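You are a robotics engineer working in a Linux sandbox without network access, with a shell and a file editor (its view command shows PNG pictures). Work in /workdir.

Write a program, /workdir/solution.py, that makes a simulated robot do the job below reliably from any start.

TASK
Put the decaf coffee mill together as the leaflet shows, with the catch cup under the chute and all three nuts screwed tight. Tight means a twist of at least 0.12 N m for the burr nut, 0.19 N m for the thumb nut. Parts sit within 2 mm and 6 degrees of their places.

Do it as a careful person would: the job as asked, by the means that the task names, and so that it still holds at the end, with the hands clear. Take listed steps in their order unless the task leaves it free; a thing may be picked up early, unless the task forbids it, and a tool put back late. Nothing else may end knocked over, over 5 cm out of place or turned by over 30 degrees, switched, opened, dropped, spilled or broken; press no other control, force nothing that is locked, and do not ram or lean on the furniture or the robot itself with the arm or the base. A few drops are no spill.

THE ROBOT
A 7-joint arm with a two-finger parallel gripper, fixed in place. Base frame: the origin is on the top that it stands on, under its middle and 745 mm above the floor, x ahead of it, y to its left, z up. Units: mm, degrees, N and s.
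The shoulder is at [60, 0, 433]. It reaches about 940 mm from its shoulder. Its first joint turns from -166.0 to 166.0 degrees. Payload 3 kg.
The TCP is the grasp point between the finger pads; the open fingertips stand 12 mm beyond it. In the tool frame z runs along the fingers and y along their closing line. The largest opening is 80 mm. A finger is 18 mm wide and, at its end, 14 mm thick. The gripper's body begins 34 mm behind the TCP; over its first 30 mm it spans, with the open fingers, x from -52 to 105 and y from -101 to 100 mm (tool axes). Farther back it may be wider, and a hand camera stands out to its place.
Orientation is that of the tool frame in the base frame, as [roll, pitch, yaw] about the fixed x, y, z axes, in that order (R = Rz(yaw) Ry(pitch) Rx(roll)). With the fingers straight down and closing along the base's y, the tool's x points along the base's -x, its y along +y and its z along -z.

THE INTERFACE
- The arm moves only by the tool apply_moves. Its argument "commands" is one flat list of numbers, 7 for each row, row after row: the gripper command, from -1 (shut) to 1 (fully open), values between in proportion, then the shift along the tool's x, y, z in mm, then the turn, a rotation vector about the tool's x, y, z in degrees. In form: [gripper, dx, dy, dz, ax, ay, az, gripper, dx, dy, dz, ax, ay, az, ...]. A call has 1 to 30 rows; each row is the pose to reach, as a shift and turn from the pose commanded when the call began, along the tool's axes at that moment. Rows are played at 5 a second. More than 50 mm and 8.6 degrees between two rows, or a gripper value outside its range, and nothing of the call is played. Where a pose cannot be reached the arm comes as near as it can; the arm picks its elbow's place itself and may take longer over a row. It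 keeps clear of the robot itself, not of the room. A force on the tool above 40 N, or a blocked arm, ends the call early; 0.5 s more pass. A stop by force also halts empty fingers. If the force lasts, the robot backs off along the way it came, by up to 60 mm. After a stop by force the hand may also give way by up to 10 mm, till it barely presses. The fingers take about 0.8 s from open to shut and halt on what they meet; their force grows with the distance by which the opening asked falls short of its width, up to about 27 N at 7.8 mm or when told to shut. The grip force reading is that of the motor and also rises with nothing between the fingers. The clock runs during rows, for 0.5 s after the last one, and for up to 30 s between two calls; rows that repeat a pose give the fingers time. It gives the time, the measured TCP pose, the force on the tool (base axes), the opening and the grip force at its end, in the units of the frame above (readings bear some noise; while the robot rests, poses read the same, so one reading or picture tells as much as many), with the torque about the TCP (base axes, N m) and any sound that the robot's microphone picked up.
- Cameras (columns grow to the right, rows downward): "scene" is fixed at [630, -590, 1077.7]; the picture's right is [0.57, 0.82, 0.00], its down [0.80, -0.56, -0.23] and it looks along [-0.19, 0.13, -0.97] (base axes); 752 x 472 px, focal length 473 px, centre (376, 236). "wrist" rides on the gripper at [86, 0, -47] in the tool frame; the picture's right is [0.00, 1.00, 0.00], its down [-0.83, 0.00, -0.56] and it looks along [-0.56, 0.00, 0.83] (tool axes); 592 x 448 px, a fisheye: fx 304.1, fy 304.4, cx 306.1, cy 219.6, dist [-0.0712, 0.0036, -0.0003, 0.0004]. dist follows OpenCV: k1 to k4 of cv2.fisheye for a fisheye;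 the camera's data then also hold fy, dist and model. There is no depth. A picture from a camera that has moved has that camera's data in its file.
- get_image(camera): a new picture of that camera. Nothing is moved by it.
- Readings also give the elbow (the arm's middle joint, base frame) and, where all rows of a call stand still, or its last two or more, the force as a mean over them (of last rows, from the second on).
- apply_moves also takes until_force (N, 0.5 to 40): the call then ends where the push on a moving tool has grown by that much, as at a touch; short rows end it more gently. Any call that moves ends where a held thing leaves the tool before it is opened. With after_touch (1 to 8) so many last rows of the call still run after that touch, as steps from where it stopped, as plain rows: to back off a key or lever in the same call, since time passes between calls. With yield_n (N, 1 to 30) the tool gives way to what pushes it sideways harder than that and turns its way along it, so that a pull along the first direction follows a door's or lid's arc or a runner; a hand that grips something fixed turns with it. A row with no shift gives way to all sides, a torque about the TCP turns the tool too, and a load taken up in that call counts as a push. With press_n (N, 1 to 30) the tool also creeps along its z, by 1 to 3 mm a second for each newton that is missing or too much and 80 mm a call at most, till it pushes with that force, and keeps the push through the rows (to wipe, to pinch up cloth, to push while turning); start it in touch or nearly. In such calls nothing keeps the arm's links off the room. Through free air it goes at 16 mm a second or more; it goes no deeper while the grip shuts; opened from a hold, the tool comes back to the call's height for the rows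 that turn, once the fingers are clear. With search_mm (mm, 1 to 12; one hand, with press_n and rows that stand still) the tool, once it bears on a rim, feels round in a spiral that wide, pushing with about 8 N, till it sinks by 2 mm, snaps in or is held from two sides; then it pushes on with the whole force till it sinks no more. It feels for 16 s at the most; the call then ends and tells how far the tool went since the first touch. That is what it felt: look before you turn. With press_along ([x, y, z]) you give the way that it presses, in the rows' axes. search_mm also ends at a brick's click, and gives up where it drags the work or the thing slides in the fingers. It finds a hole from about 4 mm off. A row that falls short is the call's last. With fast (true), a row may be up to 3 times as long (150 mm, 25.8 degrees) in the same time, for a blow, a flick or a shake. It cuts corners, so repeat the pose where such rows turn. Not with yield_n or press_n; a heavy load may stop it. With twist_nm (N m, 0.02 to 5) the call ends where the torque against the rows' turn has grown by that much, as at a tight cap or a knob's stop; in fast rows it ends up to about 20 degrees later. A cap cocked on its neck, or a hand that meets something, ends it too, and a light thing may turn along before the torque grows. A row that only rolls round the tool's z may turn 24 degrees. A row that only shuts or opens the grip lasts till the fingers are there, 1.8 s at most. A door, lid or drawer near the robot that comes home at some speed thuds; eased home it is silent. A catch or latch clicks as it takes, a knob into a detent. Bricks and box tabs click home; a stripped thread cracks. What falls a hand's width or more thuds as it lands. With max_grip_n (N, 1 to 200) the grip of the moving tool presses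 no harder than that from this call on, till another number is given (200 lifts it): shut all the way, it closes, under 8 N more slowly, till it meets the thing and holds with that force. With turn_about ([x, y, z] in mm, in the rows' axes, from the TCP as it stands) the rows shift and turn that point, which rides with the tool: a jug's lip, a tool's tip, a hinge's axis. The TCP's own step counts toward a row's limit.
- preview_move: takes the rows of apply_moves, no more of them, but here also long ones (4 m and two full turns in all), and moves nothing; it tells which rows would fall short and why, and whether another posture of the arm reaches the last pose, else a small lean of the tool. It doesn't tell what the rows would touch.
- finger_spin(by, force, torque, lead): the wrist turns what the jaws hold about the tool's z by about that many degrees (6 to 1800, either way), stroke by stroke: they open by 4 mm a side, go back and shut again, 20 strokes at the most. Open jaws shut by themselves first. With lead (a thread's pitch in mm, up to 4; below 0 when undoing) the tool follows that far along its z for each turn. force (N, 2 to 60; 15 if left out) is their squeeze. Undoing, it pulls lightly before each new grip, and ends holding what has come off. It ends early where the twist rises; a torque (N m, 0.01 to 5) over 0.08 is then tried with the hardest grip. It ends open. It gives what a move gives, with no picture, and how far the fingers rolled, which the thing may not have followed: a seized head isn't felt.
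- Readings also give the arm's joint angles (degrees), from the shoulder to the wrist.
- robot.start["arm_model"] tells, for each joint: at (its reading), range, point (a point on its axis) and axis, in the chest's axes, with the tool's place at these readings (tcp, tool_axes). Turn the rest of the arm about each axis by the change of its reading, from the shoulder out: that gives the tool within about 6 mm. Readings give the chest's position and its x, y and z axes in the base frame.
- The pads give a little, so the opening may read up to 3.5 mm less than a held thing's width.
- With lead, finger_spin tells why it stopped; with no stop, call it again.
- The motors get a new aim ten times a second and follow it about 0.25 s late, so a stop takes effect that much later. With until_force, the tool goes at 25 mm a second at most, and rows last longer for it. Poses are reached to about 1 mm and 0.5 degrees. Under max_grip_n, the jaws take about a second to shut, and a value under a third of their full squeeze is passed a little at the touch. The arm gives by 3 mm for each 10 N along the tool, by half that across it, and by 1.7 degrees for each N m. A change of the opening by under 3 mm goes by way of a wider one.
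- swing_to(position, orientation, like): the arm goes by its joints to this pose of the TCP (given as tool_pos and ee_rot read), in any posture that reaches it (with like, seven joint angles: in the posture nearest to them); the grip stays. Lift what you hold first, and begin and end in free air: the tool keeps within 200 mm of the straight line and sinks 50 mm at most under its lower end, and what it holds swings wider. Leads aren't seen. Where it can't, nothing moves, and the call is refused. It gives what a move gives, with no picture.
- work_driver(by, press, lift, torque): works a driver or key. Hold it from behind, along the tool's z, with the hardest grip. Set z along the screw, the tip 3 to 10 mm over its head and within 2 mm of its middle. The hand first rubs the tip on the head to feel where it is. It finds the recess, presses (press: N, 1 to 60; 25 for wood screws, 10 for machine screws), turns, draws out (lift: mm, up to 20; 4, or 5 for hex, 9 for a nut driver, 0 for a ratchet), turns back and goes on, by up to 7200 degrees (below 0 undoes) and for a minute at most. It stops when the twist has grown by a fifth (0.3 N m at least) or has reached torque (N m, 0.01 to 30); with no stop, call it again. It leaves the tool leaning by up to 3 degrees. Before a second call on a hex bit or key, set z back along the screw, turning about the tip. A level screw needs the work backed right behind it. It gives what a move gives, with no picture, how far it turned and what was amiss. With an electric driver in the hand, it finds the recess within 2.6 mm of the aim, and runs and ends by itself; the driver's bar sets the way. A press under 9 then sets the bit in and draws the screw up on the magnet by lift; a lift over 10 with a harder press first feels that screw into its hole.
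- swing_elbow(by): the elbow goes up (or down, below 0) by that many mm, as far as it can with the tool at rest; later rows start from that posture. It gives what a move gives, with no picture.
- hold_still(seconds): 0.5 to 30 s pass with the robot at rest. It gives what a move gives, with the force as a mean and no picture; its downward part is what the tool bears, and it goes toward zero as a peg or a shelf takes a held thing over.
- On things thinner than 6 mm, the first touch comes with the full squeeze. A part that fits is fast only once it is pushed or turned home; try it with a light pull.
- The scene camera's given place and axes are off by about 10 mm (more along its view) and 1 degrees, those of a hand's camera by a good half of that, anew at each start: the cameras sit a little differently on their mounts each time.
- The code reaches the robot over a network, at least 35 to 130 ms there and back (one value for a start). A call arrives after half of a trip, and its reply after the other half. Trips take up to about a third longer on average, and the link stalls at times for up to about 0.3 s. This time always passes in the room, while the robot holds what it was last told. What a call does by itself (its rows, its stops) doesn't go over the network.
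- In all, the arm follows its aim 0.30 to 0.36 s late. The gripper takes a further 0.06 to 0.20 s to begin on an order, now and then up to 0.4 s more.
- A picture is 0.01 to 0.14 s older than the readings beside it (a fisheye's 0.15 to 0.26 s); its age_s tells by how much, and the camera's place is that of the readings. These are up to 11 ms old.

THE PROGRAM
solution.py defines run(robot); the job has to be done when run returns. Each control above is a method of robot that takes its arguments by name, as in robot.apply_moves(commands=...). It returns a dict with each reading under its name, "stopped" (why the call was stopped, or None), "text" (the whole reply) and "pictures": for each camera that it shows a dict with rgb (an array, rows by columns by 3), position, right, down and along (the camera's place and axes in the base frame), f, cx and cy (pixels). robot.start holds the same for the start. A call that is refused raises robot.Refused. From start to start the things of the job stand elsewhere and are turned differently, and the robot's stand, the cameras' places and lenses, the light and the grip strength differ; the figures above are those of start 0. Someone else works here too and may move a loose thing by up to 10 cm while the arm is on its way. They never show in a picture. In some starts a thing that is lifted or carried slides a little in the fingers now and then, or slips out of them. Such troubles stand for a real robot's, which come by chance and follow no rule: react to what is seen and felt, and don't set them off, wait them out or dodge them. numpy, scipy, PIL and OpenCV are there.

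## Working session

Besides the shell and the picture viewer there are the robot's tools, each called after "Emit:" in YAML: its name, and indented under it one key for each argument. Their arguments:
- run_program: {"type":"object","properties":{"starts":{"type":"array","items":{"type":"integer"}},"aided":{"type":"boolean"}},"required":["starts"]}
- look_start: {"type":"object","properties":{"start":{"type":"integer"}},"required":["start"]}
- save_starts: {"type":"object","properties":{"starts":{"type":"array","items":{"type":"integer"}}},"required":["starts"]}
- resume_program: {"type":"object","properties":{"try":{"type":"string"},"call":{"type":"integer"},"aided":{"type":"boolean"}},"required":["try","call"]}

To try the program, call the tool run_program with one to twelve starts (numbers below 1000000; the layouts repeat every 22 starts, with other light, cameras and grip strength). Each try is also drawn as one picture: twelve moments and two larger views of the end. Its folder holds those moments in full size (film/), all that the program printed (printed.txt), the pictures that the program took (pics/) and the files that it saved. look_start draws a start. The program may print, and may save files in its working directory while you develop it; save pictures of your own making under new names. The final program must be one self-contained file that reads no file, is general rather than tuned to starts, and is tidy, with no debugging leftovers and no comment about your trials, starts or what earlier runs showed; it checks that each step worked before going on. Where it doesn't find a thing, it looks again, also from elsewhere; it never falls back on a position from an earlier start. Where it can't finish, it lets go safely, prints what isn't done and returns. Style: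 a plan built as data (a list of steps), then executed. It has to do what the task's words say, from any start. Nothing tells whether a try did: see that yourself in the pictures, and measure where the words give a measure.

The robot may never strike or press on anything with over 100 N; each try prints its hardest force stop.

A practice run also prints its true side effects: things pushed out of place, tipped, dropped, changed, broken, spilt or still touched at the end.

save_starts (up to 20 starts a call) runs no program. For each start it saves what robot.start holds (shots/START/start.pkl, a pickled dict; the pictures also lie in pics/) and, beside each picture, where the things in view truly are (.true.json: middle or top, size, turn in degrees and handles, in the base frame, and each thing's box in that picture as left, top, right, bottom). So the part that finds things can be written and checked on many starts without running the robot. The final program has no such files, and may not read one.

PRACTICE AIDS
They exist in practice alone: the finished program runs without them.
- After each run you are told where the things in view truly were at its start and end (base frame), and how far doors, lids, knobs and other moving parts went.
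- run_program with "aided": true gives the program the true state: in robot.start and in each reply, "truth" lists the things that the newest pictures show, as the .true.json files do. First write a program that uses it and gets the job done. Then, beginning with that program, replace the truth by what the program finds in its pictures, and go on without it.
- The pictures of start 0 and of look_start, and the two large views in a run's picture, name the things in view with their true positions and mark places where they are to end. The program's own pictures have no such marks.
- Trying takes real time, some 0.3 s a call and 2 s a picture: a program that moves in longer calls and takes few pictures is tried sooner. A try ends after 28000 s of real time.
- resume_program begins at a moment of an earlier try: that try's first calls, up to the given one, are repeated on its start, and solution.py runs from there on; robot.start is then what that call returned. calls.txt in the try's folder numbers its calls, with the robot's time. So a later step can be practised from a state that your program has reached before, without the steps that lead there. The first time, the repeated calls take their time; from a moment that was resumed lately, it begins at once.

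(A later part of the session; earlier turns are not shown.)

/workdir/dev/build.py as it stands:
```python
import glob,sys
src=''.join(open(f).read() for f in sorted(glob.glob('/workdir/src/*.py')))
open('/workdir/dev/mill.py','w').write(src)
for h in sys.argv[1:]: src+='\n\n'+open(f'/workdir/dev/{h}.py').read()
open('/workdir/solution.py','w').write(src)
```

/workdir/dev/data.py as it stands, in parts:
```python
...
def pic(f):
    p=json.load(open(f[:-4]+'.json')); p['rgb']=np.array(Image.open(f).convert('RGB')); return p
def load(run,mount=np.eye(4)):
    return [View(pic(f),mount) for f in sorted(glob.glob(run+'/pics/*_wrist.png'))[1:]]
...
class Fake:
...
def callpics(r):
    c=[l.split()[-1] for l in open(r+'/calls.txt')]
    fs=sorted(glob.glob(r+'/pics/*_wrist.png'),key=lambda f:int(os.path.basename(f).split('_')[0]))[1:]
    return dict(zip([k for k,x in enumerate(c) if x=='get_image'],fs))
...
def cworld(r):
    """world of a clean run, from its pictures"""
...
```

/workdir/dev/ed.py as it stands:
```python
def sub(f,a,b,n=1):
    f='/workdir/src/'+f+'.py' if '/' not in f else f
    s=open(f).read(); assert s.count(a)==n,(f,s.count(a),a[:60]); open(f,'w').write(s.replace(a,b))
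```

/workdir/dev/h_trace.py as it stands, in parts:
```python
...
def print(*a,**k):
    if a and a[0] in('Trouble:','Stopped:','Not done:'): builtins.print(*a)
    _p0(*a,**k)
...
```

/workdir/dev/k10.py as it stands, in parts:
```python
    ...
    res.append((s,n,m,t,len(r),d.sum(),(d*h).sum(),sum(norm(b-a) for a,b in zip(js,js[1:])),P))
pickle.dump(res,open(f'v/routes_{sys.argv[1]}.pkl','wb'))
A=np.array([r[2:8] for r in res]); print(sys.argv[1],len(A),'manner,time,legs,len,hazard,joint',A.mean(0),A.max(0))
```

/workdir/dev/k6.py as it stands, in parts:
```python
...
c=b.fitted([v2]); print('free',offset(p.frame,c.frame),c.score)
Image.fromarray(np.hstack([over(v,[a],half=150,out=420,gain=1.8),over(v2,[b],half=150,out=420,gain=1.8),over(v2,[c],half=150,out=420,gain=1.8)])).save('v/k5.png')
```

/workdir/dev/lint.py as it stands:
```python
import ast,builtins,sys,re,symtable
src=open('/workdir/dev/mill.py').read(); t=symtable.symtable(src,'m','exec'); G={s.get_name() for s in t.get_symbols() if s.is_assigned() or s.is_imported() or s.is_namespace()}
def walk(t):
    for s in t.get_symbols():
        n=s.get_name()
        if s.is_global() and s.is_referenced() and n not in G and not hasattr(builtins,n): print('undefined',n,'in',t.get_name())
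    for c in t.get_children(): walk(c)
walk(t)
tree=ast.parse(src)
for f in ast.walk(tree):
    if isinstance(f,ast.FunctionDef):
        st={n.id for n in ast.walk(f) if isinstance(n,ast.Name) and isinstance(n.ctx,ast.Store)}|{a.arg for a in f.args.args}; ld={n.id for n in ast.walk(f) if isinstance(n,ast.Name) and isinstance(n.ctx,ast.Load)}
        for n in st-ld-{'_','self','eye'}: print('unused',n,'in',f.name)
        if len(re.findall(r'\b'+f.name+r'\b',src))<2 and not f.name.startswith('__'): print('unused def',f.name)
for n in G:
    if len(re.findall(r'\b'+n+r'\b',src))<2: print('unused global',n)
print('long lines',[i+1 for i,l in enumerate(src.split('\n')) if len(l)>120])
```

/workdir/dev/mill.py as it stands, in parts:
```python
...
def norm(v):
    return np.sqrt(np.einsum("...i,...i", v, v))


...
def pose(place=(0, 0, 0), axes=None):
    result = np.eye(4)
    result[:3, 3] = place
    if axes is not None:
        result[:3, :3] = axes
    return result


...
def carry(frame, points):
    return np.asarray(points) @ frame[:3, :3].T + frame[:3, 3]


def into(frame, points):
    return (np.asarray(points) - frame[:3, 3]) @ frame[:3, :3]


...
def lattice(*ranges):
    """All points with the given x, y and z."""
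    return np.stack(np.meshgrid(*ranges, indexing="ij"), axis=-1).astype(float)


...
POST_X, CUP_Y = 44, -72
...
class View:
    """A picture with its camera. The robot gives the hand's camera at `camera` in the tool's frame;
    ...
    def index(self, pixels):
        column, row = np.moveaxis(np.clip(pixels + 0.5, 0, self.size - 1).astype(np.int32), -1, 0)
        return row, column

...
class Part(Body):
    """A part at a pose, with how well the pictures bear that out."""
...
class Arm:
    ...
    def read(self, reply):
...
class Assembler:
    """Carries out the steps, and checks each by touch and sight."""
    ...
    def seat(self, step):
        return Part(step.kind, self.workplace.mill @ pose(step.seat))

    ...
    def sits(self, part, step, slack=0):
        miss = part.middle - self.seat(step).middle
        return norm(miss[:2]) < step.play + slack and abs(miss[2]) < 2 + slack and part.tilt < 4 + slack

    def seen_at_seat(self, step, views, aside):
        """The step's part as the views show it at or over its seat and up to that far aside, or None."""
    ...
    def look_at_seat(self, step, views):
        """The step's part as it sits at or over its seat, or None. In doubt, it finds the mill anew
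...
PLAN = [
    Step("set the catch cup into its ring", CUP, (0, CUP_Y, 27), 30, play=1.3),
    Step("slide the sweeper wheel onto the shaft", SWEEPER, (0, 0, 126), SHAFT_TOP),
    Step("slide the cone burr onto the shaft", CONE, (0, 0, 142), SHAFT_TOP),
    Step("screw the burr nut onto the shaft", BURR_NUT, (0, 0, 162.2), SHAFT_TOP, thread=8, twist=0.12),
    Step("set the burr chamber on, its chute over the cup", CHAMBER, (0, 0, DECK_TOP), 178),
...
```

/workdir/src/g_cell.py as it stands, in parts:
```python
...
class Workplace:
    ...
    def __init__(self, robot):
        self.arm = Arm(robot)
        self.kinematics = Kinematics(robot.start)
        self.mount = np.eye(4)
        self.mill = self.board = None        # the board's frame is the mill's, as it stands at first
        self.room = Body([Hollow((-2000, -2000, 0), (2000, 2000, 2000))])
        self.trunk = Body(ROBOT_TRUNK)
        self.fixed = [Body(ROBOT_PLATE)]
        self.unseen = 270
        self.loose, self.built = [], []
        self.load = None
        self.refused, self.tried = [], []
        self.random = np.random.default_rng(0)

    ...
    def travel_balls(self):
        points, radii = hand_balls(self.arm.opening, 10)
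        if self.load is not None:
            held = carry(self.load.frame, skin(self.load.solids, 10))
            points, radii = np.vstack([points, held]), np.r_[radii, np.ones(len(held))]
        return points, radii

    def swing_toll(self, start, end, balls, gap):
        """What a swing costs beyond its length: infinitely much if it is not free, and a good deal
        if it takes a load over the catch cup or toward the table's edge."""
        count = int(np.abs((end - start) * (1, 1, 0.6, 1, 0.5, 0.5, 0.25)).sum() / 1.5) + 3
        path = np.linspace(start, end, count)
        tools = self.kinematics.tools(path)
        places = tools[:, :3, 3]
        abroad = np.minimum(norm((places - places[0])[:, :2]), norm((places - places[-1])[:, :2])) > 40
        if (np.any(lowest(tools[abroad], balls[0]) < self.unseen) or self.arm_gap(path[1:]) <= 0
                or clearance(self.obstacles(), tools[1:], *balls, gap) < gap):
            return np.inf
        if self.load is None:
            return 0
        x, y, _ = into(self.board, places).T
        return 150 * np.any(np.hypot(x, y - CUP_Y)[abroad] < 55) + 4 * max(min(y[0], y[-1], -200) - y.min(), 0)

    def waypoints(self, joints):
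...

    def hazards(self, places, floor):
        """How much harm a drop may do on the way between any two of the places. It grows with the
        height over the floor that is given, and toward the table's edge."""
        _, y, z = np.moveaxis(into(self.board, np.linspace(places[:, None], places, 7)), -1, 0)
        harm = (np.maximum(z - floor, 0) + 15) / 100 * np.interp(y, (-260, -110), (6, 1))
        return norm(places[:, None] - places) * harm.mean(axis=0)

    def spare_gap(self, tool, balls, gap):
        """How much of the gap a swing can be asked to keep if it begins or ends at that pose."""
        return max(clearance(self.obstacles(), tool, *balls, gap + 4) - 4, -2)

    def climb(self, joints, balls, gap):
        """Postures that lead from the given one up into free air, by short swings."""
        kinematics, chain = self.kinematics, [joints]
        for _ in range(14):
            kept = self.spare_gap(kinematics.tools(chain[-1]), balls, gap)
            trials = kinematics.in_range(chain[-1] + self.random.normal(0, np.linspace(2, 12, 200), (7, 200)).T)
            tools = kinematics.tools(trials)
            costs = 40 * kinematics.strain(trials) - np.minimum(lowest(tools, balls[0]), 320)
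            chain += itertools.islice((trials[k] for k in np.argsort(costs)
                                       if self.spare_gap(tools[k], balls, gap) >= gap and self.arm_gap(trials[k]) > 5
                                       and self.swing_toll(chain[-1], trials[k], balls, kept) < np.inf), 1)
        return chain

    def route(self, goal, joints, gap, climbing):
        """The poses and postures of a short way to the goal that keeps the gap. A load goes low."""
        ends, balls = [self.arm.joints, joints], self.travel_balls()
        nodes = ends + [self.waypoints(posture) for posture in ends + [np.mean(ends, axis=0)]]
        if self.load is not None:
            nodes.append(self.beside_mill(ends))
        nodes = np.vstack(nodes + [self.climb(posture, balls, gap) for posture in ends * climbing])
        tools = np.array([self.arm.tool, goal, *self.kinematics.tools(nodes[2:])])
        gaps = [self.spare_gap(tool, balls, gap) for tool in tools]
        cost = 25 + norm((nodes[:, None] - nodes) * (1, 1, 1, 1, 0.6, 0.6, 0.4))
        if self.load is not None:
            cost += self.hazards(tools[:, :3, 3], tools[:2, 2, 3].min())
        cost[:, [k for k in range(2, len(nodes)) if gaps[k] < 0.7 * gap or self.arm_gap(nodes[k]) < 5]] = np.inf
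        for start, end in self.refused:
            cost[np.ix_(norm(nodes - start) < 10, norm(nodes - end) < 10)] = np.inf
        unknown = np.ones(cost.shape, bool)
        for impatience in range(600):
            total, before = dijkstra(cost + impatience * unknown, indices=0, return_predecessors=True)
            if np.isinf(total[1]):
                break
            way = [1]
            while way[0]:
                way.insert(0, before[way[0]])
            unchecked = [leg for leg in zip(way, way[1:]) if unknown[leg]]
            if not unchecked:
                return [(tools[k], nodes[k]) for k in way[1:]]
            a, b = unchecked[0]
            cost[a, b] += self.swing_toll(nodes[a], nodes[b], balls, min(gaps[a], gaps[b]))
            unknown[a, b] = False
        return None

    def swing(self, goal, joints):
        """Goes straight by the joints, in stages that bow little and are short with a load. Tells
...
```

```bash
cd /workdir && sed -i "s/^pickle.dump(res/    print(sys.argv[1],res[-1][:3],np.round(res[-1][3:8],1),flush=True)\npickle.dump(res/" dev/k10.py && (timeout 400 python3 dev/k10.py old 3 > v/o.txt & timeout 400 python3 dev/k10.py new 3 > v/n.txt; wait); paste v/o.txt v/n.txt; top -bn1 | head -12
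```

```text
old (0, 0, 0) [   2.6    2.   485.9 1241.2  225.2]	new (0, 0, 0) [  1.7   5.  383.2 392.  265.6]
old (0, 3, 0) [  2.1   2.  385.4 617.5 147. ]	new (0, 3, 0) [  1.7   2.  252.3 342.  146. ]
old (0, 7, 0) [  3.1   2.  250.9 275.4 315.4]	new (0, 7, 0) [  6.5   2.  250.9 275.4 315.4]
old (0, 11, 0) [   2.     3.   555.7 1051.8  141.5]	new (0, 11, 0) [  6.    4.  372.  408.8 189.2]
old (8, 1, 0) [  3.7   2.  320.9 403.   80.5]	new (8, 1, 0) [  4.2   2.  315.2 397.3  83. ]
old (8, 4, 0) [  2.8   2.  400.1 572.6  84.3]	new (8, 4, 0) [  4.5   2.  367.3 485.1  94.9]
old (8, 7, 0) [   4.4    1.   408.9 1217.8  199.2]	new (8, 7, 0) [   0.8    1.   408.9 1217.8  199.2]
old (8, 12, 0) [   3.7    2.   571.2 2660.9  106.3]	new (8, 12, 0) [   3.7    3.   525.6 1700.1  106.9]
old (18, 2, 0) [  2.7   2.  307.5 380.6 288.4]	new (18, 2, 0) [  6.1   2.  307.5 380.6 288.4]
old (18, 5, 0) [  2.5   2.  364.3 467.2  84.4]	new (18, 5, 0) [  2.5   2.  357.8 443.2  89.2]
old (18, 11, 0) [   1.9    3.   662.9 2875.7  225.6]	new (18, 11, 0) [  2.6   4.  605.4 910.9 286. ]
old (7, 1, 0) [  2.8   2.  370.1 819.1 157.5]	new (7, 1, 0) [  1.6   2.  310.9 609.3 152.2]
old (7, 4, 0) [  1.6   2.  325.3 417.5  76. ]	new (7, 4, 0) [  3.2   2.  333.6 433.7  81.4]
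old (7, 7, 0) [   2.5    2.   364.3 1124.4  151.9]	new (7, 7, 0) [  1.    2.  323.6 704.3 155. ]
old (7, 12, 0) [   2.6    2.   407.  1025.3   98.3]	new (7, 12, 0) [  3.2   3.  426.3 624.2 115.8]
old (3, 2, 0) [   4.1    2.   494.5 1474.3  153.4]	new (3, 2, 0) [  2.5   4.  500.6 675.9 167.9]
old (3, 5, 0) [   7.7    2.   492.6 1637.6  212.6]	new (3, 5, 0) [   4.2    2.   505.2 1502.5  211.2]
old (3, 8, 0) [  3.3   3.  431.3 570.9 125.8]	new (3, 8, 0) [  3.3   3.  337.5 384.8 160. ]
old (3, 11, 0) [   3.7    2.   450.6 1055.5   83.2]	new (3, 11, 0) [  1.1   2.  284.2 518.3  65.1]
old (20, 1, 0) [  3.3   2.  341.8 427.8 227.1]	new (20, 1, 0) [  4.4   2.  341.8 427.8 227.1]
old (20, 4, 0) [  2.3   2.  384.8 817.6 175.8]	new (20, 4, 0) [  3.4   2.  384.8 817.6 175.8]
old (20, 7, 0) [  0.7   3.  247.3 282.3  97.3]	new (20, 7, 0) [  0.9   3.  247.3 282.3  97.3]
old (20, 10, 0) [  0.5   2.  351.2 949.1 314.9]	new (20, 10, 0) [  1.1   2.  359.8 705.1 323.5]
old (1, 0, 0) [  1.9   2.  335.8 328.2  73.1]	new (1, 0, 0) [  1.6   3.  209.7  98.4  67. ]
old (1, 4, 0) [  3.2   2.  390.7 885.5 127.4]	new (1, 4, 0) [  3.    2.  393.1 853.7 131.8]
old (1, 7, 0) [  1.1   3.  550.  739.6 167.8]	new (1, 7, 0) [  3.4   5.  528.1 634.1 458.4]
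old (1, 11, 0) [   1.9    2.   639.4 1795.   131.4]	new (1, 11, 0) [  1.2   3.  512.3 775.5 115.7]
old (16, 1, 0) [  2.6   2.  276.8 397.5 133.8]	new (16, 1, 0) [  1.1   2.  261.3 374.2 136. ]
old (16, 5, 0) [  1.9   2.  402.8 597.9 227.9]	new (16, 5, 0) [  2.5   3.  283.6 317.6 218.7]
old (16, 12, 0) [   1.4    2.   528.4 1102.5  212.8]	new (16, 12, 0) [  4.3   2.  474.5 826.3 213.4]
old 30 manner,time,legs,len,hazard,joint [  0.     2.69   2.13 416.6  940.38 161.53] [   0.      7.72    3.    662.9  2875.72  315.44]	new 30 manner,time,legs,len,hazard,joint [  0.     2.9    2.6  372.15 617.3  177.91] [   0.      6.5     5.    605.42 1700.1   458.44]
top - 04:50:26 up 16:04,  0 users,  load average: 1.89, 1.87, 1.92
Tasks: 79 total, 1 running, 78 sleep, 0 d-sleep, 0 stopped, 0 zombie
%Cpu(s):  0.0 us,  2.3 sy,  0.0 ni, 95.3 id,  0.0 wa,  0.0 hi,  0.0 si,  2.3 st 
MiB Mem :   3984.8 total,   3453.7 free,    393.8 used,    400.4 buff/cache     
MiB Swap:      0.0 total,      0.0 free,      0.0 used.   3590.9 avail Mem 

  PID USER      PR  NI    VIRT    RES    SHR S  %CPU  %MEM     TIME+ COMMAND
    1 root      10 -10   66872  14652  10164 S   0.0   0.4   3:57.92 process_a+
    2 root      20   0       0      0      0 S   0.0   0.0   0:00.01 kthreadd
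    3 root      20   0       0      0      0 S   0.0   0.0   0:00.00 pool_work+
    4 root       0 -20       0      0      0 I   0.0   0.0   0:00.00 kworker/R+
    5 root       0 -20       0      0      0 I   0.0   0.0   0:00.00 kworker/R+
```

```bash
cd /workdir && python3 - <<'EOF'
import sys; sys.path.insert(0,'/workdir/dev')
from ed import sub
sub('g_cell','''        """Postures with the hand beside the mill, turned and about as high as at either of the ends."""
        tools = self.kinematics.tools(ends)
        heights = [*tools[:, 2, 3], tools[:, 2, 3].min() + 40]
        places = carry(self.board, lattice((-200, -130, 130, 200), (-120, -30), heights).reshape(-1, 3))
''','''        """Postures over the board, with the hand turned and about as high as at either of the ends."""
        tools = self.kinematics.tools(ends)
        x, _, z = into(self.board, tools[:, :3, 3]).T
        places = lattice([x[z.argmin()], *np.copysign((110, 150, 210), x.sum())], (-170, -110, -30), [*z, z.min() + 40])
        places = carry(self.board, places.reshape(-1, 3))
''')
sub('g_cell','beside_mill','over_board',2)
EOF
python3 dev/build.py && python3 dev/lint.py; timeout 400 python3 dev/k10.py new 3 > v/n.txt; paste v/o.txt v/n.txt | tail -31
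cat > dev/k11.py <<'EOF'
import sys
sys.path.insert(0,'dev')
from data import *
ims=[]
for nm in ('old','new'):
    top=np.full((450,1000,3),255,np.uint8); side=np.full((450,450,3),255,np.uint8)
    cv2.rectangle(top,(150,70),(850,370),(200,200,255),1); cv2.rectangle(top,(440,100),(560,261),(0,0,0),1)
    rng=np.random.default_rng(0)
    for r in pickle.load(open(f'v/routes_{nm}.pkl','rb')):
        P=r[-1]; col=tuple(int(c) for c in rng.integers(0,200,3))
        cv2.polylines(top,[np.c_[P[:,0]+500,150-P[:,1]].astype(np.int32)],False,col,1)
        if P[0,1]<-170: cv2.polylines(side,[np.c_[P[:,1]+300,440-P[:,2]].astype(np.int32)],False,col,1); cv2.putText(top,str(r[:2]),(int(P[0,0]+480),int(162-P[0,1])),0,0.35,col)
    ims.append(np.hstack([top,side]))
Image.fromarray(np.vstack(ims)).save('v/k5.png')
EOF
python3 dev/k11.py
```

```text
long lines []
old (0, 0, 0) [   2.6    2.   485.9 1241.2  225.2]	new (0, 0, 0) [  3.2   6.  416.8 341.2 296.9]
old (0, 3, 0) [  2.1   2.  385.4 617.5 147. ]	new (0, 3, 0) [  2.2   2.  252.3 342.  146. ]
old (0, 7, 0) [  3.1   2.  250.9 275.4 315.4]	new (0, 7, 0) [ 12.    2.  250.9 275.4 315.4]
old (0, 11, 0) [   2.     3.   555.7 1051.8  141.5]	new (0, 11, 0) [  5.4   3.  375.4 411.3 194.3]
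old (8, 1, 0) [  3.7   2.  320.9 403.   80.5]	new (8, 1, 0) [  6.7   2.  315.2 397.3  83. ]
old (8, 4, 0) [  2.8   2.  400.1 572.6  84.3]	new (8, 4, 0) [  8.3   2.  367.3 485.1  94.9]
old (8, 7, 0) [   4.4    1.   408.9 1217.8  199.2]	new (8, 7, 0) [   0.9    2.   424.  1006.   215.3]
old (8, 12, 0) [   3.7    2.   571.2 2660.9  106.3]	new (8, 12, 0) [   5.6    4.   549.  1050.3  129.9]
old (18, 2, 0) [  2.7   2.  307.5 380.6 288.4]	new (18, 2, 0) [ 11.5   2.  307.5 380.6 288.4]
old (18, 5, 0) [  2.5   2.  364.3 467.2  84.4]	new (18, 5, 0) [  3.8   2.  357.8 443.2  89.2]
old (18, 11, 0) [   1.9    3.   662.9 2875.7  225.6]	new (18, 11, 0) [   2.6    3.   612.6 1219.6  231. ]
old (7, 1, 0) [  2.8   2.  370.1 819.1 157.5]	new (7, 1, 0) [  2.8   4.  376.8 334.5 168. ]
old (7, 4, 0) [  1.6   2.  325.3 417.5  76. ]	new (7, 4, 0) [  5.5   2.  333.6 433.7  81.4]
old (7, 7, 0) [   2.5    2.   364.3 1124.4  151.9]	new (7, 7, 0) [  2.8   3.  363.2 455.2 193. ]
old (7, 12, 0) [   2.6    2.   407.  1025.3   98.3]	new (7, 12, 0) [  5.2   3.  417.8 578.4 113.3]
old (3, 2, 0) [   4.1    2.   494.5 1474.3  153.4]	new (3, 2, 0) [  4.5   4.  481.2 517.  210.2]
old (3, 5, 0) [   7.7    2.   492.6 1637.6  212.6]	new (3, 5, 0) [   6.6    3.   531.8 1014.9  289.7]
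old (3, 8, 0) [  3.3   3.  431.3 570.9 125.8]	new (3, 8, 0) [  8.6   3.  337.5 384.8 160. ]
old (3, 11, 0) [   3.7    2.   450.6 1055.5   83.2]	new (3, 11, 0) [  3.1   2.  284.2 518.3  65.1]
old (20, 1, 0) [  3.3   2.  341.8 427.8 227.1]	new (20, 1, 0) [  7.2   2.  341.8 427.8 227.1]
old (20, 4, 0) [  2.3   2.  384.8 817.6 175.8]	new (20, 4, 0) [  9.3   4.  435.9 447.2 208.9]
old (20, 7, 0) [  0.7   3.  247.3 282.3  97.3]	new (20, 7, 0) [  1.    3.  247.3 282.3  97.3]
old (20, 10, 0) [  0.5   2.  351.2 949.1 314.9]	new (20, 10, 0) [  2.2   2.  372.2 733.  327.9]
old (1, 0, 0) [  1.9   2.  335.8 328.2  73.1]	new (1, 0, 0) [  2.4   3.  193.6  85.6  65.7]
old (1, 4, 0) [  3.2   2.  390.7 885.5 127.4]	new (1, 4, 0) [  6.    3.  402.  527.1 137.2]
old (1, 7, 0) [  1.1   3.  550.  739.6 167.8]	new (1, 7, 0) [  3.8   5.  528.1 634.1 458.4]
old (1, 11, 0) [   1.9    2.   639.4 1795.   131.4]	new (1, 11, 0) [  2.2   3.  529.3 818.8 102.5]
old (16, 1, 0) [  2.6   2.  276.8 397.5 133.8]	new (16, 1, 0) [  1.7   2.  261.3 374.2 136. ]
old (16, 5, 0) [  1.9   2.  402.8 597.9 227.9]	new (16, 5, 0) [  4.6   3.  283.6 317.6 218.7]
old (16, 12, 0) [   1.4    2.   528.4 1102.5  212.8]	new (16, 12, 0) [  6.7   3.  465.8 678.9 235.9]
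old 30 manner,time,legs,len,hazard,joint [  0.     2.69   2.13 416.6  940.38 161.53] [   0.      7.72    3.    662.9  2875.72  315.44]	new 30 manner,time,legs,len,hazard,joint [  0.     4.94   2.9  380.53 530.51 186.03] [   0.     11.97    6.    612.64 1219.63  458.44]
```

View /workdir/v/k5.png

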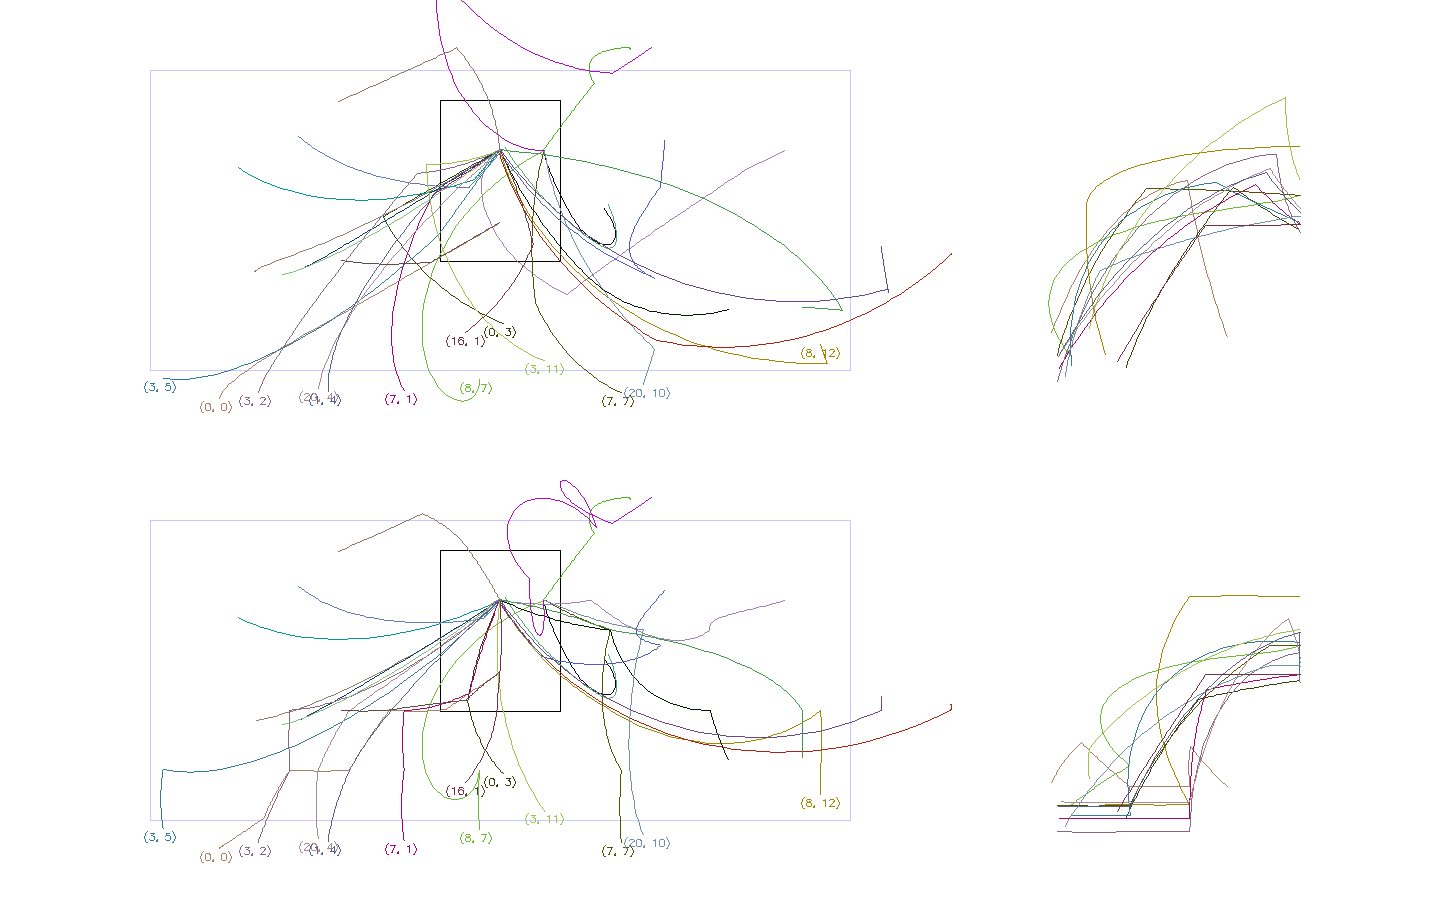

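```bash
cd /workdir && python3 - <<'EOF'
import sys; sys.path.insert(0,'/workdir/dev')
from ed import sub
s=open('/workdir/src/g_cell.py').read()
a=s.index('    def hazards(self'); b=s.index('    def spare_gap')
s=s[:a]+'''    def hazard(self, paths, lowest_end):
        """How much harm a load may come to along the paths if it drops. It grows with the height,
        toward the table's edge and over the catch cup."""
        if self.load is None:
            return 0
        x, y, z = np.moveaxis(into(self.board, (paths[1:] + paths[:-1]) / 2), -1, 0)
        harm = (np.maximum(z - lowest_end, 0) + 15) / 100 * np.interp(y, (-260, -110), (6, 1))
        harm += np.interp(np.hypot(x, y - CUP_Y), (35, 65), (8, 0))
        return np.sum(norm(np.diff(paths, axis=0)) * harm, axis=0)

'''+s[b:]
open('/workdir/src/g_cell.py','w').write(s)
sub('g_cell','''    def swing_toll(self, start, end, balls, gap):
        """What a swing costs beyond its length: infinitely much if it is not free, and a good deal
        if it takes a load over the catch cup or toward the table's edge."""
''','''    def free_path(self, start, end, balls, gap):
        """The places that the tool passes in a swing, or None if the swing does not keep the gap."""
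''')
sub('g_cell','''            return np.inf
        if self.load is None:
            return 0
        x, y, _ = into(self.board, places).T
        return 150 * np.any(np.hypot(x, y - CUP_Y)[abroad] < 55) + 4 * max(min(y[0], y[-1], -200) - y.min(), 0)
''','''            return None
        return places
''')
sub('g_cell','''self.swing_toll(chain[-1], trials[k], balls, kept) < np.inf), 1)''','''self.free_path(chain[-1], trials[k], balls, kept) is not None), 1)''')
sub('g_cell','''        cost = 25 + norm((nodes[:, None] - nodes) * (1, 1, 1, 1, 0.6, 0.6, 0.4))
        if self.load is not None:
            cost += self.hazards(tools[:, :3, 3], tools[:2, 2, 3].min())
''','''        places, lowest_end = tools[:, :3, 3], tools[:2, 2, 3].min()
        effort = 25 + norm((nodes[:, None] - nodes) * (1, 1, 1, 1, 0.6, 0.6, 0.4))
        cost = effort + 1.15 * self.hazard(np.linspace(places[:, None], places, 12), lowest_end)
''')
sub('g_cell','''            cost[a, b] += self.swing_toll(nodes[a], nodes[b], balls, min(gaps[a], gaps[b]))
''','''            path = self.free_path(nodes[a], nodes[b], balls, min(gaps[a], gaps[b]))
            cost[a, b] = np.inf if path is None else effort[a, b] + self.hazard(path, lowest_end)
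''')
EOF
grep -n swing_toll -r src dev/h_*.py; python3 dev/build.py && python3 dev/lint.py; timeout 500 python3 dev/k10.py new 3 > v/n.txt; paste v/o.txt v/n.txt | tail -31; python3 dev/k11.py
```

```text
long lines []
old (0, 0, 0) [   2.6    2.   485.9 1241.2  225.2]	new (0, 0, 0) [  3.7   6.  416.8 341.2 296.9]
old (0, 3, 0) [  2.1   2.  385.4 617.5 147. ]	new (0, 3, 0) [  2.8   2.  385.4 617.5 147. ]
old (0, 7, 0) [  3.1   2.  250.9 275.4 315.4]	new (0, 7, 0) [ 10.6   2.  250.9 275.4 315.4]
old (0, 11, 0) [   2.     3.   555.7 1051.8  141.5]	new (0, 11, 0) [  4.1   3.  375.4 411.3 194.3]
old (8, 1, 0) [  3.7   2.  320.9 403.   80.5]	new (8, 1, 0) [  8.4   3.  322.9 408.   89.4]
old (8, 4, 0) [  2.8   2.  400.1 572.6  84.3]	new (8, 4, 0) [  6.6   2.  367.3 485.1  94.9]
old (8, 7, 0) [   4.4    1.   408.9 1217.8  199.2]	new (8, 7, 0) [   5.     2.   424.  1006.   215.3]
old (8, 12, 0) [   3.7    2.   571.2 2660.9  106.3]	new (8, 12, 0) [   5.1    4.   551.5 1010.5  132.6]
old (18, 2, 0) [  2.7   2.  307.5 380.6 288.4]	new (18, 2, 0) [ 13.3   3.  363.8 428.5 275. ]
old (18, 5, 0) [  2.5   2.  364.3 467.2  84.4]	new (18, 5, 0) [  3.5   2.  357.8 443.2  89.2]
old (18, 11, 0) [   1.9    3.   662.9 2875.7  225.6]	new (18, 11, 0) [  2.8   4.  592.1 943.8 260.3]
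old (7, 1, 0) [  2.8   2.  370.1 819.1 157.5]	new (7, 1, 0) [  3.9   5.  434.6 458.7 202.3]
old (7, 4, 0) [  1.6   2.  325.3 417.5  76. ]	new (7, 4, 0) [  6.4   3.  339.7 431.9  83. ]
old (7, 7, 0) [   2.5    2.   364.3 1124.4  151.9]	new (7, 7, 0) [  2.8   4.  388.5 373.8 237.1]
old (7, 12, 0) [   2.6    2.   407.  1025.3   98.3]	new (7, 12, 0) [  3.1   3.  417.8 578.4 113.3]
old (3, 2, 0) [   4.1    2.   494.5 1474.3  153.4]	new (3, 2, 0) [  3.1   4.  481.2 517.  210.2]
old (3, 5, 0) [   7.7    2.   492.6 1637.6  212.6]	new (3, 5, 0) [  5.6   5.  562.2 601.3 253.4]
old (3, 8, 0) [  3.3   3.  431.3 570.9 125.8]	new (3, 8, 0) [  6.1   3.  402.1 462.  124.4]
old (3, 11, 0) [   3.7    2.   450.6 1055.5   83.2]	new (3, 11, 0) [  2.6   4.  412.3 591.5 102.8]
old (20, 1, 0) [  3.3   2.  341.8 427.8 227.1]	new (20, 1, 0) [  5.6   2.  341.8 427.8 227.1]
old (20, 4, 0) [  2.3   2.  384.8 817.6 175.8]	new (20, 4, 0) [  9.5   4.  456.  532.2 230.9]
old (20, 7, 0) [  0.7   3.  247.3 282.3  97.3]	new (20, 7, 0) [  0.9   3.  247.3 282.3  97.3]
old (20, 10, 0) [  0.5   2.  351.2 949.1 314.9]	new (20, 10, 0) [  1.8   2.  320.3 646.9 300.7]
old (1, 0, 0) [  1.9   2.  335.8 328.2  73.1]	new (1, 0, 0) [  3.    3.  193.6  85.6  65.7]
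old (1, 4, 0) [  3.2   2.  390.7 885.5 127.4]	new (1, 4, 0) [  4.1   4.  478.7 497.2 146.2]
old (1, 7, 0) [  1.1   3.  550.  739.6 167.8]	new (1, 7, 0) [  3.4   5.  444.8 513.4 489.4]
old (1, 11, 0) [   1.9    2.   639.4 1795.   131.4]	new (1, 11, 0) [  2.5   4.  512.5 706.2 115.8]
old (16, 1, 0) [  2.6   2.  276.8 397.5 133.8]	new (16, 1, 0) [  3.5   3.  427.7 582.1 179.2]
old (16, 5, 0) [  1.9   2.  402.8 597.9 227.9]	new (16, 5, 0) [  2.4   3.  283.6 317.6 218.7]
old (16, 12, 0) [   1.4    2.   528.4 1102.5  212.8]	new (16, 12, 0) [  4.6   3.  465.8 678.9 235.9]
old 30 manner,time,legs,len,hazard,joint [  0.     2.69   2.13 416.6  940.38 161.53] [   0.      7.72    3.    662.9  2875.72  315.44]	new 30 manner,time,legs,len,hazard,joint [  0.     4.69   3.33 400.62 521.84 191.46] [   0.     13.29    6.    592.07 1010.46  489.41]
```

View /workdir/v/k5.png

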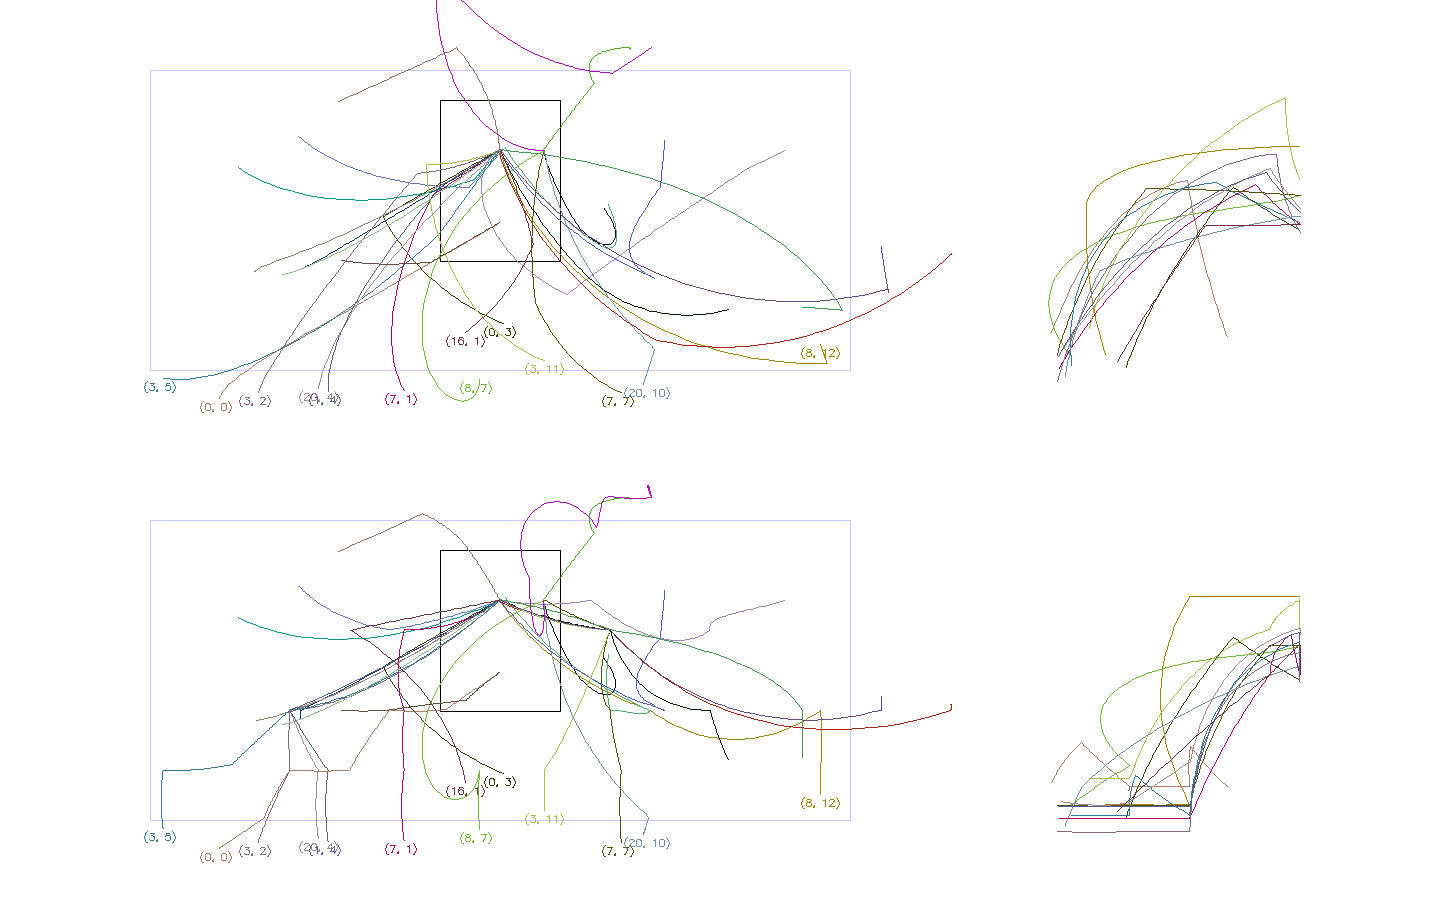

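```bash
cd /workdir && python3 - <<'EOF'
import sys; sys.path.insert(0,'/workdir/dev')
from ed import sub
sub('g_cell','''        if self.load is None:
            return 0
        x, y, z = np.moveaxis''','''        x, y, z = np.moveaxis''')
sub('g_cell','''        """The poses and postures of a short way to the goal that keeps the gap. A load goes low."""
        ends, balls = [self.arm.joints, joints], self.travel_balls()
''','''        """The poses and postures of a short way to the goal that keeps the gap. Unless it has to
        climb out of a tight spot, a load goes where a drop would do the least harm."""
        ends, balls, wary = [self.arm.joints, joints], self.travel_balls(), self.load is not None and not climbing
''')
sub('g_cell','''        if self.load is not None:
            nodes.append(self.over_board(ends))''','''        if wary:
            nodes.append(self.over_board(ends))''')
sub('g_cell','effort + 1.15 * self.hazard','effort + 1.15 * wary * self.hazard')
sub('g_cell','effort[a, b] + self.hazard','effort[a, b] + wary * self.hazard')
EOF
python3 dev/build.py && python3 dev/lint.py; sed -n '/def route/,/return None/p' src/g_cell.py
cat > dev/k5.py <<'EOF'
import sys
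sys.path.insert(0,'dev')
from data import *
r='runs/046_start157'; W=cworld(r); F=callpics(r); M=W.mill
V=lambda c,o=62: View(pic(F[c-1]),W.mount,o)
A=Assembler(Fake(3)); A.workplace=W
W.built=[Part(st.kind,W.mill@pose(st.seat)) for st in PLAN[:5]]
step=PLAN[5]; vs=[V(c) for c in (369,373,377)]
t=time.time(); s=A.seen_at_seat(step,[V(365)]+vs,2); print(s and (s.score,s.middle-A.seat(step).middle),time.time()-t)
W.look_round=lambda *a,**k: vs
s=A.look_at_seat(step,[V(365)]); print(s.score,s.middle,s.middle-A.seat(step).middle,A.sits(s,step))
W.built=W.built[:4]; step=PLAN[4]; vs=[V(c,66) for c in (324,327,331)]; A.pressed=True
t=time.time(); s=A.look_at_seat(step,[V(321,66)]); print(s.score,s.middle,s.middle-A.seat(step).middle,A.sits(s,step),time.time()-t)
import resource; print(resource.getrusage(0).ru_maxrss)
EOF
python3 dev/k5.py; cat dev/h_trace.py
```

```text
long lines []
    def route(self, goal, joints, gap, climbing):
        """The poses and postures of a short way to the goal that keeps the gap. Unless it has to
        climb out of a tight spot, a load goes where a drop would do the least harm."""
        ends, balls, wary = [self.arm.joints, joints], self.travel_balls(), self.load is not None and not climbing
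        nodes = ends + [self.waypoints(posture) for posture in ends + [np.mean(ends, axis=0)]]
        if wary:
            nodes.append(self.over_board(ends))
        nodes = np.vstack(nodes + [self.climb(posture, balls, gap) for posture in ends * climbing])
        tools = np.array([self.arm.tool, goal, *self.kinematics.tools(nodes[2:])])
        gaps = [self.spare_gap(tool, balls, gap) for tool in tools]
        places, lowest_end = tools[:, :3, 3], tools[:2, 2, 3].min()
        effort = 25 + norm((nodes[:, None] - nodes) * (1, 1, 1, 1, 0.6, 0.6, 0.4))
        cost = effort + 1.15 * wary * self.hazard(np.linspace(places[:, None], places, 12), lowest_end)
        cost[:, [k for k in range(2, len(nodes)) if gaps[k] < 0.7 * gap or self.arm_gap(nodes[k]) < 5]] = np.inf
        for start, end in self.refused:
            cost[np.ix_(norm(nodes - start) < 10, norm(nodes - end) < 10)] = np.inf
        unknown = np.ones(cost.shape, bool)
        for impatience in range(600):
            total, before = dijkstra(cost + impatience * unknown, indices=0, return_predecessors=True)
            if np.isinf(total[1]):
                break
            way = [1]
            while way[0]:
                way.insert(0, before[way[0]])
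            unchecked = [leg for leg in zip(way, way[1:]) if unknown[leg]]
            if not unchecked:
                return [(tools[k], nodes[k]) for k in way[1:]]
            a, b = unchecked[0]
            path = self.free_path(nodes[a], nodes[b], balls, min(gaps[a], gaps[b]))
            cost[a, b] = np.inf if path is None else effort[a, b] + wary * self.hazard(path, lowest_end)
            unknown[a, b] = False
        return None
(np.float64(0.9469911474882478), array([-0.29, -3.35,  0.2 ])) 0.3822958469390869
0.9659830542086932 [367.19  47.1  155.14] [ 0.27 -1.83  0.19] True
0.8425970735849906 [365.9   49.08 136.1 ] [-0.63  0.01  0.15] True 2.3060362339019775
254736
_truth=[]
_pic=Arm.picture
_npic=[0]; _hands=[]
def _picture(self,camera='wrist'):
    self.call("hold_still", self.aim, seconds=0.5); r=self.robot.get_image(camera=camera)
    _truth[:]=r.get('truth') or []; _npic[0]+=1
    return r['pictures'][camera]
Arm.picture=_picture
def _c(p): return carry(p.frame,(p.kind.skin.min(0)+p.kind.skin.max(0))/2)
def _vs(p):
    if p is None: return 'None'
    o=f'{p.kind.name} {_c(p).round(1)} tilt {p.tilt:.1f} sc {p.score:.2f} pic{_npic[0]}'
    T=[t for t in _truth if t['name']==p.kind.name]
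    if T:
        t=min(T,key=lambda t:norm(t['centre']-_c(p))); o+=f" TRUE d={(t['centre']-_c(p)).round(1)} tilt {t['tilt']}"
    return o
def _wrap(cls,name,after=None,before=None):
    f=getattr(cls,name)
    def g(self,*a,**k):
        b=before(self,*a) if before else None; t=time.process_time()
        r=f(self,*a,**k)
        if after: print(f' {name} ({time.process_time()-t:.0f}s):',after(self,r,b,*a))
        return r
    setattr(cls,name,g)
def _lean(T): return int(round(90-angle_between(T[:3,0],Z)))
def _plan(s,r,b,*a):
    if r is None: return None
    h,p,q=r[-3:]; return f'hold lean {h.lean} at {h.tool[:3,3]} c{h.cost:.1f} pick lean {_lean(p.way[0])} c{p.cost:.1f} o{p.opening} put lean {_lean(q.way[0])} c{q.cost:.1f}'
def _inhand(s,r,b):
    l=s.workplace.load; p=Part(l.kind,s.arm.tool@l.frame).rated([r])
    _hands.append(dict(pic=_npic[0],kind=STOCK.index(l.kind),before=b.frame,after=l.frame,tool=s.arm.tool,mount=s.workplace.mount,opening=s.arm.opening,truth=[t for t in _truth if t['name']==l.kind.name])); pickle.dump(_hands,open('hands.pkl','wb'))
    return f'moved {(l.middle-b.middle).round(1)} turned {offset(pose(axes=b.frame[:3,:3].T),pose(axes=l.frame[:3,:3].T))[3:].round(1)} '+_vs(p)
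_wrap(Finder,'examine',lambda s,r,b,p:_vs(r))
for _n in ('search','search_mill'): _wrap(Finder,_n,lambda s,r,b,*a:[f"{p.kind.name[:7]} {p.score:.2f} {p.tilt:.0f}" for p in s.workplace.loose if p not in b]+['missing',[k.name for k in s.missing()]],lambda s,*a:list(s.workplace.loose))
_wrap(Planner,'direct',_plan); _wrap(Planner,'by_parking',_plan)
_wrap(Assembler,'look_in_hand',_inhand,lambda s:s.workplace.load)
_wrap(Tongs,'access',lambda s,r,b:r and f'{s.part.kind.name} lean {r[0].lean} gap {-r[1].cost:.1f} o {r[1].opening:.0f} n {len(r[1].way)}')
_wrap(Rake,'access',lambda s,r,b:r and f'RAKE {s.part.kind.name} to {(r[1].way[0]@r[1].held@pose(s.part.kind.middle))[:3,3]} lean {_lean(r[1].way[0])} gap {-r[1].cost:.1f} n {len(r[1].way)}')
_wrap(Planner,'parking',lambda s,r,b:r and f'lean {_lean(r.way[0])} at {r.way[0][:3,3].round()} tilt {Part(s.part.kind,r.way[0]@r.held).tilt:.0f}')
_wrap(Assembler,'prepare',lambda s,r,b,*a:'')
_states=[]
def _begin(s,st):
    W=s.workplace; print('==',st.words,f'cpu {time.process_time():.0f}')
    _states.append(dict(t=s.arm.text.split()[1],mill=W.mill,mount=W.mount,leaflet=W.fixed[4].frame,table=s.finder.table.frame,loose=[(STOCK.index(p.kind),p.frame,p.score) for p in W.loose],n=len(W.built),joints=s.arm.joints,tool=s.arm.tool))
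    pickle.dump(_states,open('states.pkl','wb'))
_wrap(Assembler,'carry_out',None,_begin)
_fit=Part.fitted
def _fitted(self,*a,**k):
    r=_fit(self,*a,**k)
    import sys
    if sys._getframe(1).f_code.co_name in('look_at_seat','last_look'): print('  ',sys._getframe(1).f_code.co_name,(r.middle-self.middle).round(1),'z',r.frame[2,3].round(1),_vs(r))
    return r
Part.fitted=_fitted
_p0=print
def print(*a,**k):
    if a and a[0] in('Trouble:','Stopped:','Not done:'): builtins.print(*a)
    _p0(*a,**k)
_wrap(Workplace,'follow_mill',lambda s,r,b:f"{offset(b,s.mill)[[0,1,5]]} TRUE {[(t['centre'][:2],t['yaw']) for t in _truth if t['name']=='mill base']}",lambda s:s.mill)
def _nuts(s):
    T=s.arm.robot.get_image(camera='wrist').get('truth') or [] if NUTLOG else []
    return [t['yaw'] for t in T if 'nut' in t['name'] and norm((t['centre']-s.arm.tool[:3,3])[:2])<10]
NUTLOG=True
_wrap(Assembler,'stroke',lambda s,r,b,p,t:f'{t:.2f} {r} {_nuts(s) if r or t>0.5 else ""}')
_takes=[]
def _take(s,part,hold,pick):
    W=s.workplace
    _takes.append(dict(t=s.arm.text.split()[1],mill=W.mill,board=W.board,mount=W.mount,leaflet=W.fixed[4].frame,loose=[(STOCK.index(p.kind),p.frame,p.score) for p in W.loose],k=W.loose.index(part),n=len(W.built),way=pick.way,opening=pick.opening,joints=pick.joints,held=pick.held,pic=_npic[0]))
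    pickle.dump(_takes,open('takes.pkl','wb'))
_wrap(Assembler,'take',None,_take)
```

```bash
cd /workdir && python3 - <<'EOF'
import sys; sys.path.insert(0,'/workdir/dev')
from ed import sub
sub('g_cell','''        self.mill = self.board = None        # the board's frame is the mill's, as it stands at first''','''        self.mill, self.board = None, np.eye(4)      # the board's frame is the mill's, as it stands at first''')
sub('/workdir/dev/h_trace.py',"('look_at_seat','last_look')","('seen_at_seat','last_look')")
EOF
python3 dev/build.py && cat > solution.py <<'EOF'
def run(robot):
    print(robot.start['text'])
    r=robot.hold_still(seconds=0.5); print(r['text'])
    r=robot.get_image(camera='wrist')
    print([t for t in r['truth'] if 'burr' in t['name']])
EOF
```

```text
(no output)
```

Emit:
resume_program:
  try: "046_start157"
  call: 358
  aided: true

```text
start 157: the program ran to its end; ended at 862 s after 2 calls; force stops 0; side effects: mill ring is still touched; mill body is still touched; picture: runs/047_start157/film.png
truly, at the start (base frame, mm): catch cup middle [488.0, -148.0, 43.0], turned -113.0 degrees; sweeper wheel middle [603.0, 117.0, 20.0], turned 173.0 degrees; cone burr middle [710.0, 50.0, 10.0], turned 45.0 degrees; burr chamber middle [627.0, -181.0, 28.0], turned 18.0 degrees; ring burr middle [764.0, -29.0, 20.0], turned 57.0 degrees; bridge plate middle [244.0, 159.0, 28.0], turned 135.0 degrees; spring middle [353.0, -40.0, 35.0], turned 95.0 degrees; spring middle [403.0, 358.0, 7.0], turned 131.0 degrees; hopper middle [486.0, 230.0, 52.0], turned 79.0 degrees; hopper lid middle [339.0, 245.0, 28.0], turned -137.0 degrees; burr nut middle [651.0, -61.0, 20.0], turned -145.0 degrees; thumb nut middle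 [199.0, 268.0, 19.0], turned -43.0 degrees; thumb nut middle [148.0, 304.0, 19.0], turned 114.0 degrees; mill base middle [390.0, 72.0, 100.0], turned 135.0 degrees; blue parts board middle [417.0, 99.0, 14.0], turned 135.0 degrees
truly, at the end (base frame, mm): catch cup middle [420.0, 98.0, 58.0], turned 125.0 degrees; burr chamber middle [380.0, 61.0, 136.0], turned 133.0 degrees; ring burr middle [368.0, 50.0, 157.0], turned -137.0 degrees; bridge plate middle [244.0, 159.0, 28.0], turned 135.0 degrees; spring middle [403.0, 358.0, 7.0], turned 131.0 degrees; hopper middle [486.0, 230.0, 52.0], turned 79.0 degrees; hopper lid middle [339.0, 245.0, 28.0], turned -137.0 degrees; burr nut middle [367.0, 48.0, 170.0], turned -88.0 degrees; thumb nut middle [198.0, 268.0, 19.0], turned -43.0 degrees; thumb nut middle [148.0, 304.0, 19.0], turned 114.0 degrees; mill base middle [389.0, 70.0, 100.0], turned 134.0 degrees; blue parts board middle [417.0, 99.0, 14.0], turned 135.0 degrees; coffee mill leaflet middle [361.0, -276.0, 133.0], turned 141.0 degrees
time_s: 860.7
tool_pos: [368.7, 50.3, 167.4]
ee_rot: [179.8, 15.0, 14.8]
contact_force: [-1.1, 0.1, -2.0]
wrist_torque: [-0.04, -0.03, -0.03]
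gripper_width: 53.4
gripper_force: 24.1
joint angles: [5.0, 4.4, 4.3, 161.3, -3.9, 29.2, -181.8]
elbow: [163.4, 15.6, 739.0]
joints allow a turn about the tool's z of: [300.0, -20.0]
chest position: [0.0, -0.0, 433.1]
chest axes: [[1.0, 0.0, 0.0], [0.0, 1.0, 0.0], [0.0, 0.0, 1.0]]
stopped in row 20: the force on the tool changed by as much as was asked; the commanded pose now lies on the row's line, as far along as the tool got
time_s: 861.8
tool_pos: [368.7, 50.5, 167.5]
ee_rot: [179.9, 15.2, 14.8]
contact_force: [-2.9, -3.8, 1.6]
mean force: [-1.95, -2.74, 0.06]
wrist_torque: [-0.06, -0.1, -0.19]
gripper_width: 53.6
gripper_force: 24.9
joint angles: [5.0, 4.4, 4.3, 161.2, -3.7, 29.6, -181.9]
elbow: [163.4, 15.6, 739.0]
chest position: [0.0, -0.0, 433.1]
chest axes: [[1.0, 0.0, 0.0], [0.0, 1.0, 0.0], [0.0, 0.0, 1.0]]
[{'name': 'cone burr', 'centre': [367.0, 49.0, 152.0], 'size': [30.0, 29.0, 20.0], 'yaw': -46.0, 'tilt': 0, 'foot_top_z': [142.0, 162.0]}, {'name': 'burr chamber', 'centre': [380.0, 61.0, 136.0], 'size': [58.0, 93.0, 32.0], 'yaw': 133.0, 'tilt': 0, 'foot_top_z': [120.0, 152.0]}, {'name': 'ring burr', 'centre': [368.0, 50.0, 157.0], 'size': [54.0, 54.0, 22.0], 'yaw': -137.0, 'tilt': 1, 'foot_top_z': [146.0, 169.0]}, {'name': 'burr nut', 'centre': [367.0, 48.0, 170.0], 'size': [22.0, 22.0, 16.0], 'yaw': -88.0, 'tilt': 0, 'foot_top_z': [162.0, 178.0]}]
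```

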